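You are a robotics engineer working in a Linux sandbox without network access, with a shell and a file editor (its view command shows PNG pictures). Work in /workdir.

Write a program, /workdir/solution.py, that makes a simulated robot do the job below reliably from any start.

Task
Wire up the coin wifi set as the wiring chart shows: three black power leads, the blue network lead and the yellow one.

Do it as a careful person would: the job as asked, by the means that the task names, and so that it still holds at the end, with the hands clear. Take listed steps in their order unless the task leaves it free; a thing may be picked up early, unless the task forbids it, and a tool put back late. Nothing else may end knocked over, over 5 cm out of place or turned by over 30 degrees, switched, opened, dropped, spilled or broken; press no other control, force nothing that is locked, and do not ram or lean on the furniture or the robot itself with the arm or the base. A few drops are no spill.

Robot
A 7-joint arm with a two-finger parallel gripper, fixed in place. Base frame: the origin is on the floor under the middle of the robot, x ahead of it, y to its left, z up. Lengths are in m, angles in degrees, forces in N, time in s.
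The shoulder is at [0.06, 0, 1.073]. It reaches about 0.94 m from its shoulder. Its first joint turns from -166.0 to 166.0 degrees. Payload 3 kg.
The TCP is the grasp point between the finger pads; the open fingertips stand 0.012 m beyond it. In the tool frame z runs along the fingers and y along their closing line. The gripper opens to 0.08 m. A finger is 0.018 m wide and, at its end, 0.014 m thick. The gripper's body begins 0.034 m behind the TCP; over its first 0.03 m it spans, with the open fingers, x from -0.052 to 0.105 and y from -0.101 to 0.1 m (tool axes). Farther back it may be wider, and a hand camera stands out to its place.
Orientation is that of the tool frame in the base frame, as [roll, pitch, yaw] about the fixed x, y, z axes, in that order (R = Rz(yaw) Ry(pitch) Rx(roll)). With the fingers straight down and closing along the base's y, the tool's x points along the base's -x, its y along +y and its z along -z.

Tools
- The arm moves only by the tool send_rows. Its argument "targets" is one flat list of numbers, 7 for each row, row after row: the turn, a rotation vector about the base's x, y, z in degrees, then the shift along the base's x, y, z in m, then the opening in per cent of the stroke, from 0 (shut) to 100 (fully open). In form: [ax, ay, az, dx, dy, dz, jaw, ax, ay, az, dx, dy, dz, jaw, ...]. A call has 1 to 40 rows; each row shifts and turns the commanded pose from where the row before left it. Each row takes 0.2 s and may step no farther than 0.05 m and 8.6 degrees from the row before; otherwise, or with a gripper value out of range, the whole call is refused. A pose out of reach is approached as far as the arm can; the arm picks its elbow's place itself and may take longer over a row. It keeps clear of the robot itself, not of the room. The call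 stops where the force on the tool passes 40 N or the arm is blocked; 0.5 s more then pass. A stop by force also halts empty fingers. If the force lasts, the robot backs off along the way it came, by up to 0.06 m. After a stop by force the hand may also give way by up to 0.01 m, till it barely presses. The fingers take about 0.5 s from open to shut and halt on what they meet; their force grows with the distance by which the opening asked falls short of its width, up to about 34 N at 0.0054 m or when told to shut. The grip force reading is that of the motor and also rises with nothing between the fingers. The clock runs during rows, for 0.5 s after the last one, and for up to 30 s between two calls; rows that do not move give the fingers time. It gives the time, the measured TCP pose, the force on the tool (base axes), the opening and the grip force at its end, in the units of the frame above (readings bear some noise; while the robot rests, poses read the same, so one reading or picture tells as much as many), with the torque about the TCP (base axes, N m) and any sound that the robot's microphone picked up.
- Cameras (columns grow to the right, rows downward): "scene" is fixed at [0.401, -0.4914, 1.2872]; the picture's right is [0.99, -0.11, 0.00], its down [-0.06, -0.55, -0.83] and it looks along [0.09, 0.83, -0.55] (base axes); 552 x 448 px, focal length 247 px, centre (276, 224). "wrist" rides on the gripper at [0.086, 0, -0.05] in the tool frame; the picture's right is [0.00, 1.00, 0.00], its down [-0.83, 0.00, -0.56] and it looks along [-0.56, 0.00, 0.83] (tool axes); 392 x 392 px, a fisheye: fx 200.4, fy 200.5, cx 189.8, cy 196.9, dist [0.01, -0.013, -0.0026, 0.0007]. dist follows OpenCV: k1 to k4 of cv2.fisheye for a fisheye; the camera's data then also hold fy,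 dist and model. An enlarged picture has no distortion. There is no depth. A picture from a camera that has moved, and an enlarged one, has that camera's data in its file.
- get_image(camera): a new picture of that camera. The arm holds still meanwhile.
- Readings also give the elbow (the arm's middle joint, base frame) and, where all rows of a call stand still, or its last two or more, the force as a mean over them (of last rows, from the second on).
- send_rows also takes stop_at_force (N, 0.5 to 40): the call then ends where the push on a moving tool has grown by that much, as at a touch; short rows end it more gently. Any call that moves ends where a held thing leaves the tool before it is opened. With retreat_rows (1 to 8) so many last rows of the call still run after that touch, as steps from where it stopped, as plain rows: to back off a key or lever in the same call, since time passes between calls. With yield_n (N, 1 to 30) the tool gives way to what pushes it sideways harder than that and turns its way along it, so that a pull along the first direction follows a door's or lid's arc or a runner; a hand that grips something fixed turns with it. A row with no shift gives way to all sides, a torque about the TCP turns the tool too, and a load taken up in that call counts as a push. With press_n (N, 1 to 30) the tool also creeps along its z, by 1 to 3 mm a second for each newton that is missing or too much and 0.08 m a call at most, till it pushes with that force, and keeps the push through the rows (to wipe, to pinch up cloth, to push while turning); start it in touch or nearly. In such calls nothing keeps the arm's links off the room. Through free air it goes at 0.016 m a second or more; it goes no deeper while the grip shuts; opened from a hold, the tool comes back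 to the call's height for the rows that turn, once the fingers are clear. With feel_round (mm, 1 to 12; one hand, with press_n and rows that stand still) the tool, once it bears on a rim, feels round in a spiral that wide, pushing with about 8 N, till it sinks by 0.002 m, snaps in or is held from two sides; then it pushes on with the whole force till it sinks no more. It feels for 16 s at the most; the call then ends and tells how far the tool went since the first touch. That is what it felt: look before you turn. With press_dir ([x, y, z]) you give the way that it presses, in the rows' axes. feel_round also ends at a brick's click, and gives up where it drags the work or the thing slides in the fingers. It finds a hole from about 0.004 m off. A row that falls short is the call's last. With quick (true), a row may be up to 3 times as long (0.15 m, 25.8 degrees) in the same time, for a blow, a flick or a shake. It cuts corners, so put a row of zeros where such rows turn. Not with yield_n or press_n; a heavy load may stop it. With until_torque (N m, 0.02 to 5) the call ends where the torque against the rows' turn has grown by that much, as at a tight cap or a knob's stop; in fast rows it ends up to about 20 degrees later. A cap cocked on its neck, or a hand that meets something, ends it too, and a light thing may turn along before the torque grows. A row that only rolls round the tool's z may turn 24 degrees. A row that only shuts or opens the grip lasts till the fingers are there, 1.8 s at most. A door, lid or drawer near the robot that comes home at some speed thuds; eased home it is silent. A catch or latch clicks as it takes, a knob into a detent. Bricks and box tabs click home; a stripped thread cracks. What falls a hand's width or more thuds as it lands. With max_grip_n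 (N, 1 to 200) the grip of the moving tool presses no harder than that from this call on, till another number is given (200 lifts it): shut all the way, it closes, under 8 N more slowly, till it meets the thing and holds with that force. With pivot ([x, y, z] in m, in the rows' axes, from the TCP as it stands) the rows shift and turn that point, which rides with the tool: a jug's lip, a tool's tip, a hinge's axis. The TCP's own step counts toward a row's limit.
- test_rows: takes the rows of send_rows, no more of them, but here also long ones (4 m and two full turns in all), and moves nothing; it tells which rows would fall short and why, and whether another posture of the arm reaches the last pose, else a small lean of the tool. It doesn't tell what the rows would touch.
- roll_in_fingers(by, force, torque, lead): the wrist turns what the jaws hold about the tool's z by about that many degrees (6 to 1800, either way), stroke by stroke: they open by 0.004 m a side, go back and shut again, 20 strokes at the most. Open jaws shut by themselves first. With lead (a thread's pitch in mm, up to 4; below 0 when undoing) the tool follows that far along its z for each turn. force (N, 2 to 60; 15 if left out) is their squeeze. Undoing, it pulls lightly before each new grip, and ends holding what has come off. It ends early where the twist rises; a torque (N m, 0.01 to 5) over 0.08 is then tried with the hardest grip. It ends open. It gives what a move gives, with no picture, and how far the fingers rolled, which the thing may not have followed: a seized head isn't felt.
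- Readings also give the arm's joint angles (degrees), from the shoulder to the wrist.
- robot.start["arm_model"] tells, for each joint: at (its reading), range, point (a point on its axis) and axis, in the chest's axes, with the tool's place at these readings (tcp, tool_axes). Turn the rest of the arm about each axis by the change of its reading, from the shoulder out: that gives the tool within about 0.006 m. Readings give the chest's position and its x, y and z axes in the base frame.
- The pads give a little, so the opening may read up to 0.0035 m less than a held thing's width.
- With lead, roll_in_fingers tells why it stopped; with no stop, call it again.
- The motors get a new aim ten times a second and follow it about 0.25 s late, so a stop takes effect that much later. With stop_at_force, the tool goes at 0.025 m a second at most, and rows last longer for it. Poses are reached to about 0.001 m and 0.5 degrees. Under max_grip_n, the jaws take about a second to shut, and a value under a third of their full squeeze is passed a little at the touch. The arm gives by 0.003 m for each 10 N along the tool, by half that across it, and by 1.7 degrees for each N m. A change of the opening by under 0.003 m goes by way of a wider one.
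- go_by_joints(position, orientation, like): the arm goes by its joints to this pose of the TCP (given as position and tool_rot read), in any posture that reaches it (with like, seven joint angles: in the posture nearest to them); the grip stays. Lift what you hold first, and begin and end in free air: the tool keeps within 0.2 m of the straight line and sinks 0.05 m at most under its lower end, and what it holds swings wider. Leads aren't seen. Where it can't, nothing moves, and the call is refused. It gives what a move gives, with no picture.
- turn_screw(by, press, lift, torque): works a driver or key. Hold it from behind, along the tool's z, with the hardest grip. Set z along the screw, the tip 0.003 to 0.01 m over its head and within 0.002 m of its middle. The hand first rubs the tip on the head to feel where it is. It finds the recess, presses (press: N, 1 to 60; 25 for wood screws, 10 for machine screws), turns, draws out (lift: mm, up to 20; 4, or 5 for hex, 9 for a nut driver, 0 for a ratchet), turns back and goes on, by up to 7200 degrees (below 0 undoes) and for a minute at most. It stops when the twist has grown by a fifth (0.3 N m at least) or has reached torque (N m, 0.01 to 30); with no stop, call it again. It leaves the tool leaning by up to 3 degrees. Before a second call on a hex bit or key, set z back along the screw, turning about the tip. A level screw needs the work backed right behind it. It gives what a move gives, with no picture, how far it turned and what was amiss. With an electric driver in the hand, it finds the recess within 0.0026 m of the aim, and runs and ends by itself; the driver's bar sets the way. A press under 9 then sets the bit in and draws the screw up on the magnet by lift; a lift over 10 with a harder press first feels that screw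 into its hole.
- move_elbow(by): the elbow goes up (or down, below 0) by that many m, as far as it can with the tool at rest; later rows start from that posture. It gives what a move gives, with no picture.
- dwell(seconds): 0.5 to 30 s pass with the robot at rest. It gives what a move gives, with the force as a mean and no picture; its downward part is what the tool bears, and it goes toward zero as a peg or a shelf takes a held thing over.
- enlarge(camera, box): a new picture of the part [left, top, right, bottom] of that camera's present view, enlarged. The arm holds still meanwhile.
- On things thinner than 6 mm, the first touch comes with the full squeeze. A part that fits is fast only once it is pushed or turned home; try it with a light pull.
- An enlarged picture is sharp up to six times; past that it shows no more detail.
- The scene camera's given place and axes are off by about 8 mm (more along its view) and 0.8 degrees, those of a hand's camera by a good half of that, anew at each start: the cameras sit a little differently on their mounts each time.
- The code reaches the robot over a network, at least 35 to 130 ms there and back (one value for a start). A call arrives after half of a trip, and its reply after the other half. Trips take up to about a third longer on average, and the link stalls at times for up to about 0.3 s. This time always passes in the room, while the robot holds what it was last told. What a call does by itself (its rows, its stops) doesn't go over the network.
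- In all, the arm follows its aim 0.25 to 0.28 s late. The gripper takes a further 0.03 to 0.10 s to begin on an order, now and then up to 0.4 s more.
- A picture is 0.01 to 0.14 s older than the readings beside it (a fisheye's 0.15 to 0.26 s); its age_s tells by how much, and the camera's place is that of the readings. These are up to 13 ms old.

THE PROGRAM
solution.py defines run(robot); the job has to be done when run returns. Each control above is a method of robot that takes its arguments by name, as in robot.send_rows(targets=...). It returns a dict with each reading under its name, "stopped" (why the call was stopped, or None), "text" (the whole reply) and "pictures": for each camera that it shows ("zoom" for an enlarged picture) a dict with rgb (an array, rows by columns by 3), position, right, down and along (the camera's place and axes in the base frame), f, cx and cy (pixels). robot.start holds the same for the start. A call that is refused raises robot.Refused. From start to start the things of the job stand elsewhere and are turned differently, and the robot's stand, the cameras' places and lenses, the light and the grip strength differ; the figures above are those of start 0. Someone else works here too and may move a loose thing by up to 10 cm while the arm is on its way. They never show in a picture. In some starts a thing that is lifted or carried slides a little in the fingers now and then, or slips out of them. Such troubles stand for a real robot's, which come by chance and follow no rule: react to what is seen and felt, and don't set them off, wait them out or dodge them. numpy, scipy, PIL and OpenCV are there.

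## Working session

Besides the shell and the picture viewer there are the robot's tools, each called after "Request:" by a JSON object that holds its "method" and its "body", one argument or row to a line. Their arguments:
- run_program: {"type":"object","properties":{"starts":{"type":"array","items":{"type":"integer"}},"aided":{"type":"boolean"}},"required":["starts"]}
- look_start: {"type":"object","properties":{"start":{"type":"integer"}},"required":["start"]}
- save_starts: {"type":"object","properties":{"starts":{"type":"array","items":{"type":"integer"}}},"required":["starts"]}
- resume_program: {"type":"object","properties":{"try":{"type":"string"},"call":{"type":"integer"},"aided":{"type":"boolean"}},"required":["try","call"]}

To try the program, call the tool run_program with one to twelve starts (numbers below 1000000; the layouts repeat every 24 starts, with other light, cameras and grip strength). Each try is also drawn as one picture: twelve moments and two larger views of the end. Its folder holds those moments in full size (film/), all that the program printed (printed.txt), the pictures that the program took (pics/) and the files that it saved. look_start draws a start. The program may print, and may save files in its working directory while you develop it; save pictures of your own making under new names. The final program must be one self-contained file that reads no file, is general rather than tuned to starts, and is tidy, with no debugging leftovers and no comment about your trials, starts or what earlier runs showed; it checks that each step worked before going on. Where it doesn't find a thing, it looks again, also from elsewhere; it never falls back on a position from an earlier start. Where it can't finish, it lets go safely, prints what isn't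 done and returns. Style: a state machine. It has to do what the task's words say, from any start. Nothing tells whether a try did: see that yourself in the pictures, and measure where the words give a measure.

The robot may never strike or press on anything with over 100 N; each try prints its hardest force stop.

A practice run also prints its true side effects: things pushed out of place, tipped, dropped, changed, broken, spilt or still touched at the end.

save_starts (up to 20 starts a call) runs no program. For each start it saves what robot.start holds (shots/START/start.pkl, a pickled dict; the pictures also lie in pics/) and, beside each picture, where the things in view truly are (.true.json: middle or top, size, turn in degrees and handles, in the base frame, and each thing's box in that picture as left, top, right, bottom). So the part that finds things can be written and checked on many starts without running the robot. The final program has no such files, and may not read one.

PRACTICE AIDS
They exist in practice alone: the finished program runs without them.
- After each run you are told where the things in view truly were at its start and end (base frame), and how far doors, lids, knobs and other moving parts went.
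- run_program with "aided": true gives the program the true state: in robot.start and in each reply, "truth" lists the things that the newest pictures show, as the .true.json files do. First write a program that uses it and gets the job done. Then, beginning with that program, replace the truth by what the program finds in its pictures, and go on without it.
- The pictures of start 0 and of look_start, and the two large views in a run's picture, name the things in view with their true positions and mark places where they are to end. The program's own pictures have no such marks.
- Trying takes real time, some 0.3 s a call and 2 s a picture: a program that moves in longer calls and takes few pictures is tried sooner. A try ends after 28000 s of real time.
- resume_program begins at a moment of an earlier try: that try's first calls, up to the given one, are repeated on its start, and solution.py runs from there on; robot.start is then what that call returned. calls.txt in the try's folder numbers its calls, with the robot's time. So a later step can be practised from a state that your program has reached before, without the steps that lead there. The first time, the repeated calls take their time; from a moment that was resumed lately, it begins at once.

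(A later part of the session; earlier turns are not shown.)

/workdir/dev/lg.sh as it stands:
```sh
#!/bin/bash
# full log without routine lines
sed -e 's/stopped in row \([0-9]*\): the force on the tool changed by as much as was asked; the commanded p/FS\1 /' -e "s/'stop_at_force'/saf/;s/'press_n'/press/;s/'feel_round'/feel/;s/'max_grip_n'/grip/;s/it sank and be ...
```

Request:
{"method": "run_program", "body": {
  "starts": [34,35,37,42,24,27,46,26,28,36,31,25],
  "aided": true
}}

```text
start 34: the program ran to its end; ended at 1089 s after 864 calls; force stops 0; side effects: none; picture: runs/032_start34/film.png
truly, at the start (base frame, m): power lead middle [0.261, 0.566, 0.743]; power lead middle [0.426, 0.288, 0.744]; power plug middle [0.293, 0.38, 0.746], turned 47.0 degrees; power plug middle [0.321, 0.412, 0.746], turned 50.0 degrees; power lead middle [0.114, 0.374, 0.697]; power plug middle [0.243, 0.301, 0.746], turned 69.0 degrees; power plug middle [0.247, 0.34, 0.746], turned 75.0 degrees; blue network lead middle [0.136, 0.614, 0.743]; blue network plug middle [0.219, 0.477, 0.746], turned -142.0 degrees; blue network plug middle [0.246, 0.503, 0.746], turned -137.0 degrees; yellow network lead middle [0.479, 0.273, 0.744]; yellow network plug middle [0.422, 0.378, 0.746], turned 13.0 degrees; yellow network plug middle [0.468, 0.38, 0.746], turned 29.0 degrees
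truly, at the end (base frame, m): power lead middle [0.27, 0.531, 0.757]; power plug middle [0.185, 0.729, 0.766], turned -44.0 degrees; power plug middle [0.378, 0.534, 0.766], turned -45.0 degrees; power lead middle [0.437, 0.348, 0.76]; power plug middle [0.344, 0.57, 0.766], turned -44.0 degrees; power plug middle [0.667, 0.247, 0.766], turned 132.0 degrees; power lead middle [0.351, 0.41, 0.76]; power plug middle [0.309, 0.605, 0.766], turned 136.0 degrees; power plug middle [0.46, 0.453, 0.766], turned -44.0 degrees; blue network lead middle [0.309, 0.497, 0.776]; blue network plug middle [0.504, 0.412, 0.766], turned 134.0 degrees; blue network plug middle [0.228, 0.688, 0.766], turned 135.0 degrees; yellow network lead middle [0.325, 0.356, 0.762]; yellow network plug middle [0.423, 0.315, 0.746], turned 38.0 degrees; yellow network plug middle [0.355, 0.272, 0.75], turned 26.0 degrees
STUCK
plugged 8 tries [6, 2, 3, 4, 5]

start 35: the program ran to its end; ended at 848 s after 612 calls; force stops 0; side effects: none; picture: runs/032_start35/film.png
truly, at the start (base frame, m): power lead middle [0.137, 0.555, 0.746]; power plug middle [0.267, 0.464, 0.746], turned 52.0 degrees; power plug middle [0.288, 0.5, 0.746], turned 68.0 degrees; power lead middle [0.442, 0.25, 0.742]; power plug middle [0.348, 0.381, 0.746], turned 29.0 degrees; power plug middle [0.383, 0.4, 0.746], turned 29.0 degrees; power lead middle [0.204, 0.378, 0.742]; power plug middle [0.312, 0.276, 0.746], turned -148.0 degrees; power plug middle [0.346, 0.297, 0.746], turned -148.0 degrees; blue network lead middle [0.081, 0.568, 0.743]; blue network plug middle [0.166, 0.43, 0.746], turned -141.0 degrees; blue network plug middle [0.175, 0.45, 0.746], turned -141.0 degrees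; yellow network lead middle [0.487, 0.212, 0.744]; yellow network plug middle [0.409, 0.295, 0.746], turned 34.0 degrees; yellow network plug middle [0.443, 0.317, 0.746], turned 34.0 degrees
truly, at the end (base frame, m): power lead middle [0.191, 0.473, 0.751]; power plug middle [0.379, 0.464, 0.766], turned 135.0 degrees; power plug middle [0.185, 0.658, 0.766], turned 135.0 degrees; power lead middle [0.44, 0.275, 0.752]; power plug middle [0.344, 0.499, 0.766], turned -44.0 degrees; power plug middle [0.668, 0.176, 0.766], turned -45.0 degrees; power lead middle [0.29, 0.343, 0.749]; power plug middle [0.46, 0.383, 0.766], turned -45.0 degrees; power plug middle [0.308, 0.535, 0.766], turned -45.0 degrees; blue network lead middle [0.277, 0.401, 0.751]; blue network plug middle [0.228, 0.617, 0.766], turned 135.0 degrees; blue network plug middle [0.504, 0.342, 0.765], turned 135.0 degrees; yellow network lead middle [0.509, 0.184, 0.752]; yellow network plug middle [0.546, 0.299, 0.765], turned -45.0 degrees; yellow network plug middle [0.629, 0.217, 0.766], turned -45.0 degrees
plugged 10 tries [2, 2, 2, 8, 4]

start 37: the program ran to its end; ended at 930 s after 712 calls; force stops 0; side effects: none; picture: runs/032_start37/film.png
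truly, at the start (base frame, m): power lead middle [0.25, 0.675, 0.742]; power plug middle [0.315, 0.527, 0.746], turned -149.0 degrees; power plug middle [0.35, 0.548, 0.746], turned -149.0 degrees; power lead middle [0.527, 0.338, 0.742]; power plug middle [0.367, 0.365, 0.746], turned 66.0 degrees; power plug middle [0.377, 0.38, 0.746], turned 87.0 degrees; power lead middle [0.136, 0.471, 0.742]; power plug middle [0.258, 0.365, 0.746], turned -124.0 degrees; power plug middle [0.28, 0.399, 0.746], turned -124.0 degrees; blue network lead middle [0.207, 0.57, 0.742]; blue network plug middle [0.294, 0.438, 0.746], turned -139.0 degrees; blue network plug middle [0.325, 0.464, 0.746], turned -139.0 degrees; yellow network lead middle [0.529, 0.411, 0.743]; yellow network plug middle [0.468, 0.472, 0.746], turned 24.0 degrees; yellow network plug middle [0.42, 0.47, 0.746], turned 67.0 degrees
truly, at the end (base frame, m): power lead middle [0.351, 0.564, 0.756]; power plug middle [0.377, 0.605, 0.766], turned -47.0 degrees; power plug middle [0.531, 0.454, 0.766], turned 134.0 degrees; power lead middle [0.486, 0.331, 0.761]; power plug middle [0.737, 0.246, 0.766], turned -47.0 degrees; power plug middle [0.251, 0.415, 0.751], turned -174.0 degrees; power lead middle [0.261, 0.548, 0.748]; power plug middle [0.255, 0.729, 0.766], turned -44.0 degrees; power plug middle [0.449, 0.535, 0.765], turned -45.0 degrees; blue network lead middle [0.369, 0.467, 0.749]; blue network plug middle [0.574, 0.413, 0.766], turned -45.0 degrees; blue network plug middle [0.299, 0.688, 0.766], turned -44.0 degrees; yellow network lead middle [0.507, 0.367, 0.751]; yellow network plug middle [0.496, 0.49, 0.746], turned -171.0 degrees; yellow network plug middle [0.617, 0.37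, 0.766], turned -45.0 degrees
STUCK
plugged 8 tries [8, 2, 2, 2, 1]

start 42: the program ran to its end; ended at 680 s after 526 calls; force stops 0; side effects: none; picture: runs/032_start42/film.png
truly, at the start (base frame, m): power lead middle [0.201, 0.644, 0.742]; power plug middle [0.282, 0.504, 0.746], turned -142.0 degrees; power plug middle [0.314, 0.528, 0.746], turned -142.0 degrees; power lead middle [0.425, 0.262, 0.742]; power plug middle [0.306, 0.37, 0.746], turned 41.0 degrees; power plug middle [0.336, 0.396, 0.746], turned 41.0 degrees; power lead middle [0.123, 0.534, 0.743]; power plug middle [0.199, 0.391, 0.746], turned -146.0 degrees; power plug middle [0.227, 0.414, 0.746], turned -138.0 degrees; blue network lead middle [0.087, 0.625, 0.743]; blue network plug middle [0.193, 0.511, 0.746], turned -130.0 degrees; blue network plug middle [0.221, 0.536, 0.746], turned -131.0 degrees; yellow network lead middle [0.484, 0.365, 0.743]; yellow network plug middle [0.381, 0.414, 0.746], turned 55.0 degrees; yellow network plug middle [0.404, 0.446, 0.746], turned 55.0 degrees
truly, at the end (base frame, m): power lead middle [0.134, 0.644, 0.751]; power plug middle [0.308, 0.606, 0.766], turned -46.0 degrees; power plug middle [0.114, 0.8, 0.766], turned -45.0 degrees; power lead middle [0.367, 0.412, 0.749]; power plug middle [0.273, 0.641, 0.766], turned -44.0 degrees; power plug middle [0.597, 0.317, 0.766], turned -45.0 degrees; power lead middle [0.192, 0.585, 0.756]; power plug middle [0.389, 0.524, 0.766], turned -46.0 degrees; power plug middle [0.237, 0.676, 0.766], turned -45.0 degrees; blue network lead middle [0.211, 0.549, 0.755]; blue network plug middle [0.157, 0.759, 0.766], turned -45.0 degrees; blue network plug middle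 [0.433, 0.483, 0.766], turned -45.0 degrees; yellow network lead middle [0.448, 0.365, 0.753]; yellow network plug middle [0.558, 0.358, 0.766], turned -45.0 degrees; yellow network plug middle [0.476, 0.441, 0.766], turned -45.0 degrees
plugged 10 tries [2, 2, 2, 4, 2]

start 24: the program ran to its end; ended at 760 s after 583 calls; force stops 0; side effects: none; picture: runs/032_start24/film.png
truly, at the start (base frame, m): power lead middle [0.35, 0.571, 0.742]; power plug middle [0.443, 0.447, 0.746], turned -149.0 degrees; power plug middle [0.477, 0.467, 0.746], turned -149.0 degrees; power lead middle [0.536, 0.285, 0.744]; power plug middle [0.385, 0.346, 0.746], turned 63.0 degrees; power plug middle [0.406, 0.38, 0.746], turned 58.0 degrees; power lead middle [0.151, 0.391, 0.68]; power plug middle [0.28, 0.343, 0.746], turned 73.0 degrees; power plug middle [0.273, 0.386, 0.746], turned 86.0 degrees; blue network lead middle [0.248, 0.555, 0.742]; blue network plug middle [0.344, 0.429, 0.746], turned -136.0 degrees; blue network plug middle [0.372, 0.457, 0.746], turned -136.0 degrees; yellow network lead middle [0.555, 0.286, 0.744]; yellow network plug middle [0.481, 0.381, 0.746], turned 29.0 degrees; yellow network plug middle [0.534, 0.394, 0.746], turned 28.0 degrees
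truly, at the end (base frame, m): power lead middle [0.349, 0.488, 0.763]; power plug middle [0.379, 0.605, 0.766], turned -45.0 degrees; power plug middle [0.531, 0.454, 0.766], turned 134.0 degrees; power lead middle [0.518, 0.351, 0.755]; power plug middle [0.738, 0.246, 0.766], turned -46.0 degrees; power plug middle [0.415, 0.57, 0.766], turned -43.0 degrees; power lead middle [0.268, 0.548, 0.752]; power plug middle [0.255, 0.729, 0.766], turned 135.0 degrees; power plug middle [0.45, 0.535, 0.766], turned -45.0 degrees; blue network lead middle [0.372, 0.478, 0.759]; blue network plug middle [0.575, 0.412, 0.766], turned -45.0 degrees; blue network plug middle [0.299, 0.688, 0.766], turned -45.0 degrees; yellow network lead middle [0.639, 0.275, 0.751]; yellow network plug middle [0.7, 0.287, 0.766], turned -45.0 degrees; yellow network plug middle [0.617, 0.37, 0.766], turned -45.0 degrees
plugged 10 tries [2, 3, 2, 3, 4]

start 27: the program ran to its end; ended at 698 s after 579 calls; force stops 0; side effects: none; picture: runs/032_start27/film.png
truly, at the start (base frame, m): power lead middle [0.117, 0.664, 0.742]; power plug middle [0.205, 0.538, 0.746], turned -153.0 degrees; power plug middle [0.241, 0.556, 0.746], turned -153.0 degrees; power lead middle [0.332, 0.312, 0.742]; power plug middle [0.237, 0.444, 0.746], turned 29.0 degrees; power plug middle [0.272, 0.463, 0.746], turned 29.0 degrees; power lead middle [0.007, 0.494, 0.742]; power plug middle [0.113, 0.371, 0.746], turned -132.0 degrees; power plug middle [0.14, 0.401, 0.746], turned -132.0 degrees; blue network lead middle [-0.012, 0.63, 0.742]; blue network plug middle [0.102, 0.52, 0.746], turned -127.0 degrees; blue network plug middle [0.126, 0.552, 0.746], turned -127.0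 degrees; yellow network lead middle [0.459, 0.331, 0.743]; yellow network plug middle [0.353, 0.373, 0.746], turned 58.0 degrees; yellow network plug middle [0.374, 0.407, 0.746], turned 58.0 degrees
truly, at the end (base frame, m): power lead middle [0.18, 0.472, 0.748]; power plug middle [0.202, 0.641, 0.766], turned -45.0 degrees; power plug middle [0.354, 0.489, 0.766], turned -45.0 degrees; power lead middle [0.332, 0.375, 0.752]; power plug middle [0.238, 0.605, 0.766], turned -45.0 degrees; power plug middle [0.561, 0.282, 0.766], turned -46.0 degrees; power lead middle [0.079, 0.561, 0.749]; power plug middle [0.273, 0.57, 0.766], turned -45.0 degrees; power plug middle [0.079, 0.764, 0.766], turned -45.0 degrees; blue network lead middle [0.177, 0.503, 0.753]; blue network plug middle [0.398, 0.448, 0.766], turned -45.0 degrees; blue network plug middle [0.122, 0.723, 0.766], turned -45.0 degrees; yellow network lead middle [0.404, 0.289, 0.753]; yellow network plug middle [0.441, 0.405, 0.766], turned -45.0 degrees; yellow network plug middle [0.523, 0.322, 0.767], turned -45.0 degrees
plugged 10 tries [6, 2, 2, 3, 2]

start 46: the program ran to its end; ended at 641 s after 493 calls; force stops 0; side effects: none; picture: runs/032_start46/film.png
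truly, at the start (base frame, m): power lead middle [0.559, 0.489, 0.742]; power plug middle [0.529, 0.341, 0.746], turned 158.0 degrees; power plug middle [0.566, 0.326, 0.746], turned 158.0 degrees; power lead middle [0.487, 0.011, 0.743]; power plug middle [0.386, 0.137, 0.746], turned 20.0 degrees; power plug middle [0.426, 0.158, 0.746], turned 41.0 degrees; power lead middle [0.333, 0.455, 0.742]; power plug middle [0.344, 0.293, 0.746], turned -168.0 degrees; power plug middle [0.383, 0.301, 0.746], turned -168.0 degrees; blue network lead middle [0.495, 0.359, 0.742]; blue network plug middle [0.536, 0.215, 0.746], turned -173.0 degrees; blue network plug middle [0.576, 0.22, 0.746], turned -173.0 degrees; yellow network lead middle [0.469, 0.12, 0.743]; yellow network plug middle [0.442, 0.231, 0.746], turned 3.0 degrees; yellow network plug middle [0.482, 0.232, 0.746], turned 2.0 degrees
truly, at the end (base frame, m): power lead middle [0.461, 0.289, 0.756]; power plug middle [0.596, 0.145, 0.766], turned 90.0 degrees; power plug middle [0.596, 0.36, 0.765], turned -91.0 degrees; power lead middle [0.527, 0.086, 0.76]; power plug middle [0.596, -0.147, 0.766], turned -92.0 degrees; power plug middle [0.596, 0.31, 0.766], turned 90.0 degrees; power lead middle [0.471, 0.4, 0.749]; power plug middle [0.596, 0.535, 0.765], turned -89.0 degrees; power plug middle [0.596, 0.26, 0.767], turned -91.0 degrees; blue network lead middle [0.522, 0.274, 0.755]; blue network plug middle [0.598, 0.085, 0.766], turned -90.0 degrees; blue network plug middle [0.598, 0.474, 0.766], turned -88.0 degrees; yellow network lead middle [0.49, -0.029, 0.753]; yellow network plug middle [0.598, 0.025, 0.766], turned -91.0 degrees; yellow network plug middle [0.598, -0.092, 0.765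], turned -90.0 degrees
plugged 10 tries [2, 2, 2, 2, 2]

start 26: the program ran to its end; ended at 542 s after 469 calls; force stops 0; side effects: none; picture: runs/032_start26/film.png
truly, at the start (base frame, m): power lead middle [0.319, 0.554, 0.742]; power plug middle [0.442, 0.45, 0.746], turned -123.0 degrees; power plug middle [0.464, 0.483, 0.746], turned -123.0 degrees; power lead middle [0.448, 0.164, 0.739]; power plug middle [0.384, 0.312, 0.746], turned 15.0 degrees; power plug middle [0.423, 0.323, 0.746], turned 15.0 degrees; power lead middle [0.1, 0.545, 0.742]; power plug middle [0.214, 0.427, 0.746], turned -129.0 degrees; power plug middle [0.232, 0.459, 0.746], turned -123.0 degrees; blue network lead middle [0.122, 0.579, 0.744]; blue network plug middle [0.26, 0.501, 0.746], turned -118.0 degrees; blue network plug middle [0.275, 0.538, 0.746], turned -112.0 degrees; yellow network lead middle [0.389, 0.318, 0.743]; yellow network plug middle [0.346, 0.423, 0.746], turned 12.0 degrees; yellow network plug middle [0.385, 0.432, 0.746], turned 12.0 degrees
truly, at the end (base frame, m): power lead middle [0.373, 0.514, 0.749]; power plug middle [0.531, 0.453, 0.766], turned -45.0 degrees; power plug middle [0.379, 0.605, 0.766], turned -45.0 degrees; power lead middle [0.508, 0.339, 0.748]; power plug middle [0.415, 0.57, 0.766], turned -45.0 degrees; power plug middle [0.738, 0.246, 0.766], turned -46.0 degrees; power lead middle [0.254, 0.527, 0.748]; power plug middle [0.45, 0.535, 0.766], turned -45.0 degrees; power plug middle [0.255, 0.729, 0.766], turned -45.0 degrees; blue network lead middle [0.353, 0.467, 0.751]; blue network plug middle [0.575, 0.412, 0.766], turned -45.0 degrees; blue network plug middle [0.299, 0.688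, 0.766], turned -45.0 degrees; yellow network lead middle [0.589, 0.259, 0.751]; yellow network plug middle [0.7, 0.287, 0.765], turned 135.0 degrees; yellow network plug middle [0.617, 0.37, 0.766], turned -45.0 degrees
plugged 10 tries [2, 2, 2, 2, 2]

start 28: the program ran to its end; ended at 642 s after 522 calls; force stops 0; side effects: none; picture: runs/032_start28/film.png
truly, at the start (base frame, m): power lead middle [0.282, 0.608, 0.742]; power plug middle [0.398, 0.492, 0.746], turned -114.0 degrees; power plug middle [0.415, 0.529, 0.746], turned -114.0 degrees; power lead middle [0.526, 0.224, 0.742]; power plug middle [0.39, 0.312, 0.746], turned 50.0 degrees; power plug middle [0.416, 0.343, 0.746], turned 50.0 degrees; power lead middle [0.222, 0.477, 0.742]; power plug middle [0.307, 0.349, 0.746], turned -155.0 degrees; power plug middle [0.343, 0.366, 0.746], turned -155.0 degrees; blue network lead middle [0.156, 0.645, 0.742]; blue network plug middle [0.259, 0.524, 0.746], turned -132.0 degrees; blue network plug middle [0.286, 0.554, 0.746], turned -132.0 degrees; yellow network lead middle [0.576, 0.347, 0.743]; yellow network plug middle [0.471, 0.391, 0.746], turned 57.0 degrees; yellow network plug middle [0.493, 0.424, 0.746], turned 57.0 degrees
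truly, at the end (base frame, m): power lead middle [0.34, 0.466, 0.751]; power plug middle [0.531, 0.454, 0.766], turned -46.0 degrees; power plug middle [0.379, 0.606, 0.766], turned -45.0 degrees; power lead middle [0.516, 0.345, 0.754]; power plug middle [0.414, 0.57, 0.766], turned 135.0 degrees; power plug middle [0.738, 0.247, 0.765], turned -46.0 degrees; power lead middle [0.272, 0.534, 0.75]; power plug middle [0.255, 0.729, 0.765], turned -45.0 degrees; power plug middle [0.449, 0.535, 0.766], turned -45.0 degrees; blue network lead middle [0.354, 0.463, 0.756]; blue network plug middle [0.574, 0.413, 0.766], turned -47.0 degrees; blue network plug middle [0.299, 0.688, 0.766], turned -45.0 degrees; yellow network lead middle [0.586, 0.248, 0.752]; yellow network plug middle [0.617, 0.37, 0.765], turned -45.0 degrees; yellow network plug middle [0.7, 0.287, 0.766], turned -45.0 degrees
plugged 10 tries [2, 2, 3, 2, 2]

start 36: the program ran to its end; ended at 1496 s after 1152 calls; force stops 0; side effects: none; picture: runs/032_start36/film.png
truly, at the start (base frame, m): power lead middle [0.159, 0.653, 0.742]; power plug middle [0.282, 0.549, 0.746], turned -121.0 degrees; power plug middle [0.305, 0.582, 0.746], turned -119.0 degrees; power lead middle [0.33, 0.28, 0.742]; power plug middle [0.23, 0.406, 0.746], turned 31.0 degrees; power plug middle [0.264, 0.427, 0.746], turned 31.0 degrees; power lead middle [0.018, 0.505, 0.732]; power plug middle [0.14, 0.4, 0.746], turned -120.0 degrees; power plug middle [0.161, 0.435, 0.746], turned -121.0 degrees; blue network lead middle [0.064, 0.622, 0.742]; blue network plug middle [0.177, 0.508, 0.746], turned -131.0 degrees; blue network plug middle [0.197, 0.543, 0.746], turned -123.0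 degrees; yellow network lead middle [0.403, 0.387, 0.743]; yellow network plug middle [0.333, 0.476, 0.746], turned 28.0 degrees; yellow network plug middle [0.368, 0.495, 0.746], turned 28.0 degrees
truly, at the end (base frame, m): power lead middle [0.294, 0.506, 0.752]; power plug middle [0.238, 0.676, 0.767], turned -45.0 degrees; power plug middle [0.39, 0.523, 0.767], turned -44.0 degrees; power lead middle [0.389, 0.425, 0.759]; power plug middle [0.273, 0.64, 0.767], turned 146.0 degrees; power plug middle [0.595, 0.316, 0.766], turned -47.0 degrees; power lead middle [0.122, 0.619, 0.75]; power plug middle [0.114, 0.8, 0.766], turned -39.0 degrees; power plug middle [0.308, 0.605, 0.765], turned -45.0 degrees; blue network lead middle [0.241, 0.531, 0.75]; blue network plug middle [0.434, 0.483, 0.766], turned -44.0 degrees; blue network plug middle [0.158, 0.759, 0.766], turned -44.0 degrees; yellow network lead middle [0.433, 0.39, 0.761]; yellow network plug middle [0.476, 0.441, 0.766], turned -45.0 degrees; yellow network plug middle [0.558, 0.358, 0.766], turned 134.0 degrees
plugged 10 tries [4, 2, 19, 2, 2]

start 31: the program ran to its end; ended at 778 s after 567 calls; force stops 0; side effects: none; picture: runs/032_start31/film.png
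truly, at the start (base frame, m): power lead middle [0.143, 0.647, 0.744]; power plug middle [0.243, 0.526, 0.746], turned -143.0 degrees; power plug middle [0.275, 0.55, 0.746], turned -143.0 degrees; power lead middle [0.377, 0.293, 0.744]; power plug middle [0.221, 0.351, 0.746], turned 58.0 degrees; power plug middle [0.244, 0.372, 0.746], turned 69.0 degrees; power lead middle [-0.047, 0.552, 0.742]; power plug middle [0.067, 0.438, 0.746], turned -128.0 degrees; power plug middle [0.092, 0.47, 0.746], turned -128.0 degrees; blue network lead middle [0.118, 0.609, 0.742]; blue network plug middle [0.188, 0.467, 0.746], turned -146.0 degrees; blue network plug middle [0.222, 0.489, 0.746], turned -146.0 degrees; yellow network lead middle [0.343, 0.332, 0.743]; yellow network plug middle [0.276, 0.421, 0.746], turned 22.0 degrees; yellow network plug middle [0.312, 0.446, 0.746], turned 29.0 degrees
truly, at the end (base frame, m): power lead middle [0.235, 0.452, 0.748]; power plug middle [0.202, 0.641, 0.766], turned -45.0 degrees; power plug middle [0.354, 0.489, 0.766], turned -44.0 degrees; power lead middle [0.36, 0.402, 0.755]; power plug middle [0.561, 0.282, 0.766], turned -46.0 degrees; power plug middle [0.238, 0.605, 0.766], turned -43.0 degrees; power lead middle [0.072, 0.581, 0.752]; power plug middle [0.273, 0.57, 0.765], turned -46.0 degrees; power plug middle [0.078, 0.764, 0.766], turned -45.0 degrees; blue network lead middle [0.199, 0.536, 0.76]; blue network plug middle [0.398, 0.448, 0.766], turned -45.0 degrees; blue network plug middle [0.122, 0.723, 0.766], turned -45.0 degrees; yellow network lead middle [0.398, 0.297, 0.749]; yellow network plug middle [0.44, 0.405, 0.765], turned -45.0 degrees; yellow network plug middle [0.522, 0.323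, 0.766], turned -48.0 degrees
plugged 10 tries [3, 2, 2, 3, 2]

start 25: the program ran to its end; ended at 796 s after 615 calls; force stops 0; side effects: none; picture: runs/032_start25/film.png
truly, at the start (base frame, m): power lead middle [0.255, 0.695, 0.743]; power plug middle [0.364, 0.576, 0.746], turned -130.0 degrees; power plug middle [0.39, 0.606, 0.746], turned -130.0 degrees; power lead middle [0.581, 0.304, 0.742]; power plug middle [0.443, 0.389, 0.746], turned 51.0 degrees; power plug middle [0.468, 0.42, 0.746], turned 51.0 degrees; power lead middle [0.149, 0.658, 0.742]; power plug middle [0.257, 0.538, 0.746], turned -131.0 degrees; power plug middle [0.283, 0.569, 0.746], turned -131.0 degrees; blue network lead middle [0.33, 0.607, 0.742]; blue network plug middle [0.44, 0.493, 0.746], turned -129.0 degrees; blue network plug middle [0.465, 0.524, 0.746], turned -129.0 degrees; yellow network lead middle [0.611, 0.403, 0.743]; yellow network plug middle [0.505, 0.444, 0.746], turned 59.0 degrees; yellow network plug middle [0.526, 0.478, 0.746], turned 59.0 degrees
truly, at the end (base frame, m): power lead middle [0.349, 0.493, 0.748]; power plug middle [0.379, 0.676, 0.766], turned 136.0 degrees; power plug middle [0.531, 0.524, 0.765], turned 134.0 degrees; power lead middle [0.507, 0.417, 0.752]; power plug middle [0.414, 0.641, 0.766], turned -45.0 degrees; power plug middle [0.738, 0.318, 0.766], turned -47.0 degrees; power lead middle [0.247, 0.606, 0.748]; power plug middle [0.449, 0.606, 0.766], turned -46.0 degrees; power plug middle [0.255, 0.8, 0.765], turned -46.0 degrees; blue network lead middle [0.404, 0.54, 0.754]; blue network plug middle [0.574, 0.48, 0.766], turned -40.0 degrees; blue network plug middle [0.299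, 0.759, 0.766], turned -44.0 degrees; yellow network lead middle [0.573, 0.372, 0.752]; yellow network plug middle [0.7, 0.358, 0.766], turned -45.0 degrees; yellow network plug middle [0.617, 0.44, 0.766], turned -44.0 degrees
plugged 10 tries [2, 2, 5, 3, 3]
```

```bash
cd /workdir && cp -r src old/src_g && wc -l src/*.py && ls runs 2>/dev/null | tail -20; ls; cat dev/sl.sh; cat dev/build.sh
```

```text
  120 src/a_base.py
   61 src/b_coarse.py
  130 src/c_arm.py
  111 src/d_sockets.py
  192 src/e_sheet.py
  150 src/f_cables.py
  236 src/g_plan.py
  597 src/h_job.py
 1597 total
031_start25
031_start29
031_start30
031_start36
031_start38
031_start44
031_start45
031_start47
032_start24
032_start25
032_start26
032_start27
032_start28
032_start31
032_start34
032_start35
032_start36
032_start37
032_start42
032_start46
__pycache__
dev
old
pics
runs
shots
solution.py
src
start0
v
#!/bin/bash
# short log: states only, plus unusual calls
for d in /workdir/runs/$1*; do echo "== $(basename $d)"; /workdir/dev/lg.sh $(basename $d) | python3 -c "
import sys,re
for l in sys.stdin:
    l=l.rstrip()
    if l.startswith('   '):
        if re.search(r'SHED|feel|pop|thud|limit|blocked|left|short|crack',l): print('   ',l.strip()[:170])
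        continue
    if re.search(r'find_devices > survey|survey > scan|take > carry|finish',l): continue
    m=re.match(r'(\d+) (\S+) sort_out > choose (.*?) ?margin (\S+)(.*)',l)
    if m:
        if m[5].strip() or float(m[4])<8 and 'bla' in m[3]: print(m[1],'scan','margin',m[4],m[5])
        continue
    m=re.match(r'(\d+) \S+ carry > insert true held (\[.*?\]) tilt (\d+)',l)
    if m:
        h=[float(x) for x in m[2][1:-1].split()]
        if abs(int(m[3])-90)>5 or abs(h[1])>1 or not -1.5<h[0]<4.5: print(m[1],'held',h,m[3])
        continue
    if 'carry > insert' in l: continue
    print(re.sub(r' \d+s/\d+','',l).replace('approach > take ','').replace(' roll 0 z 13.2','')[:200])
"; tail -1 $d/log.txt | cut -c1-30; done
#!/bin/bash
cd /workdir; cat src/*.py "$@" > solution.py; python3 -m py_compile solution.py
```

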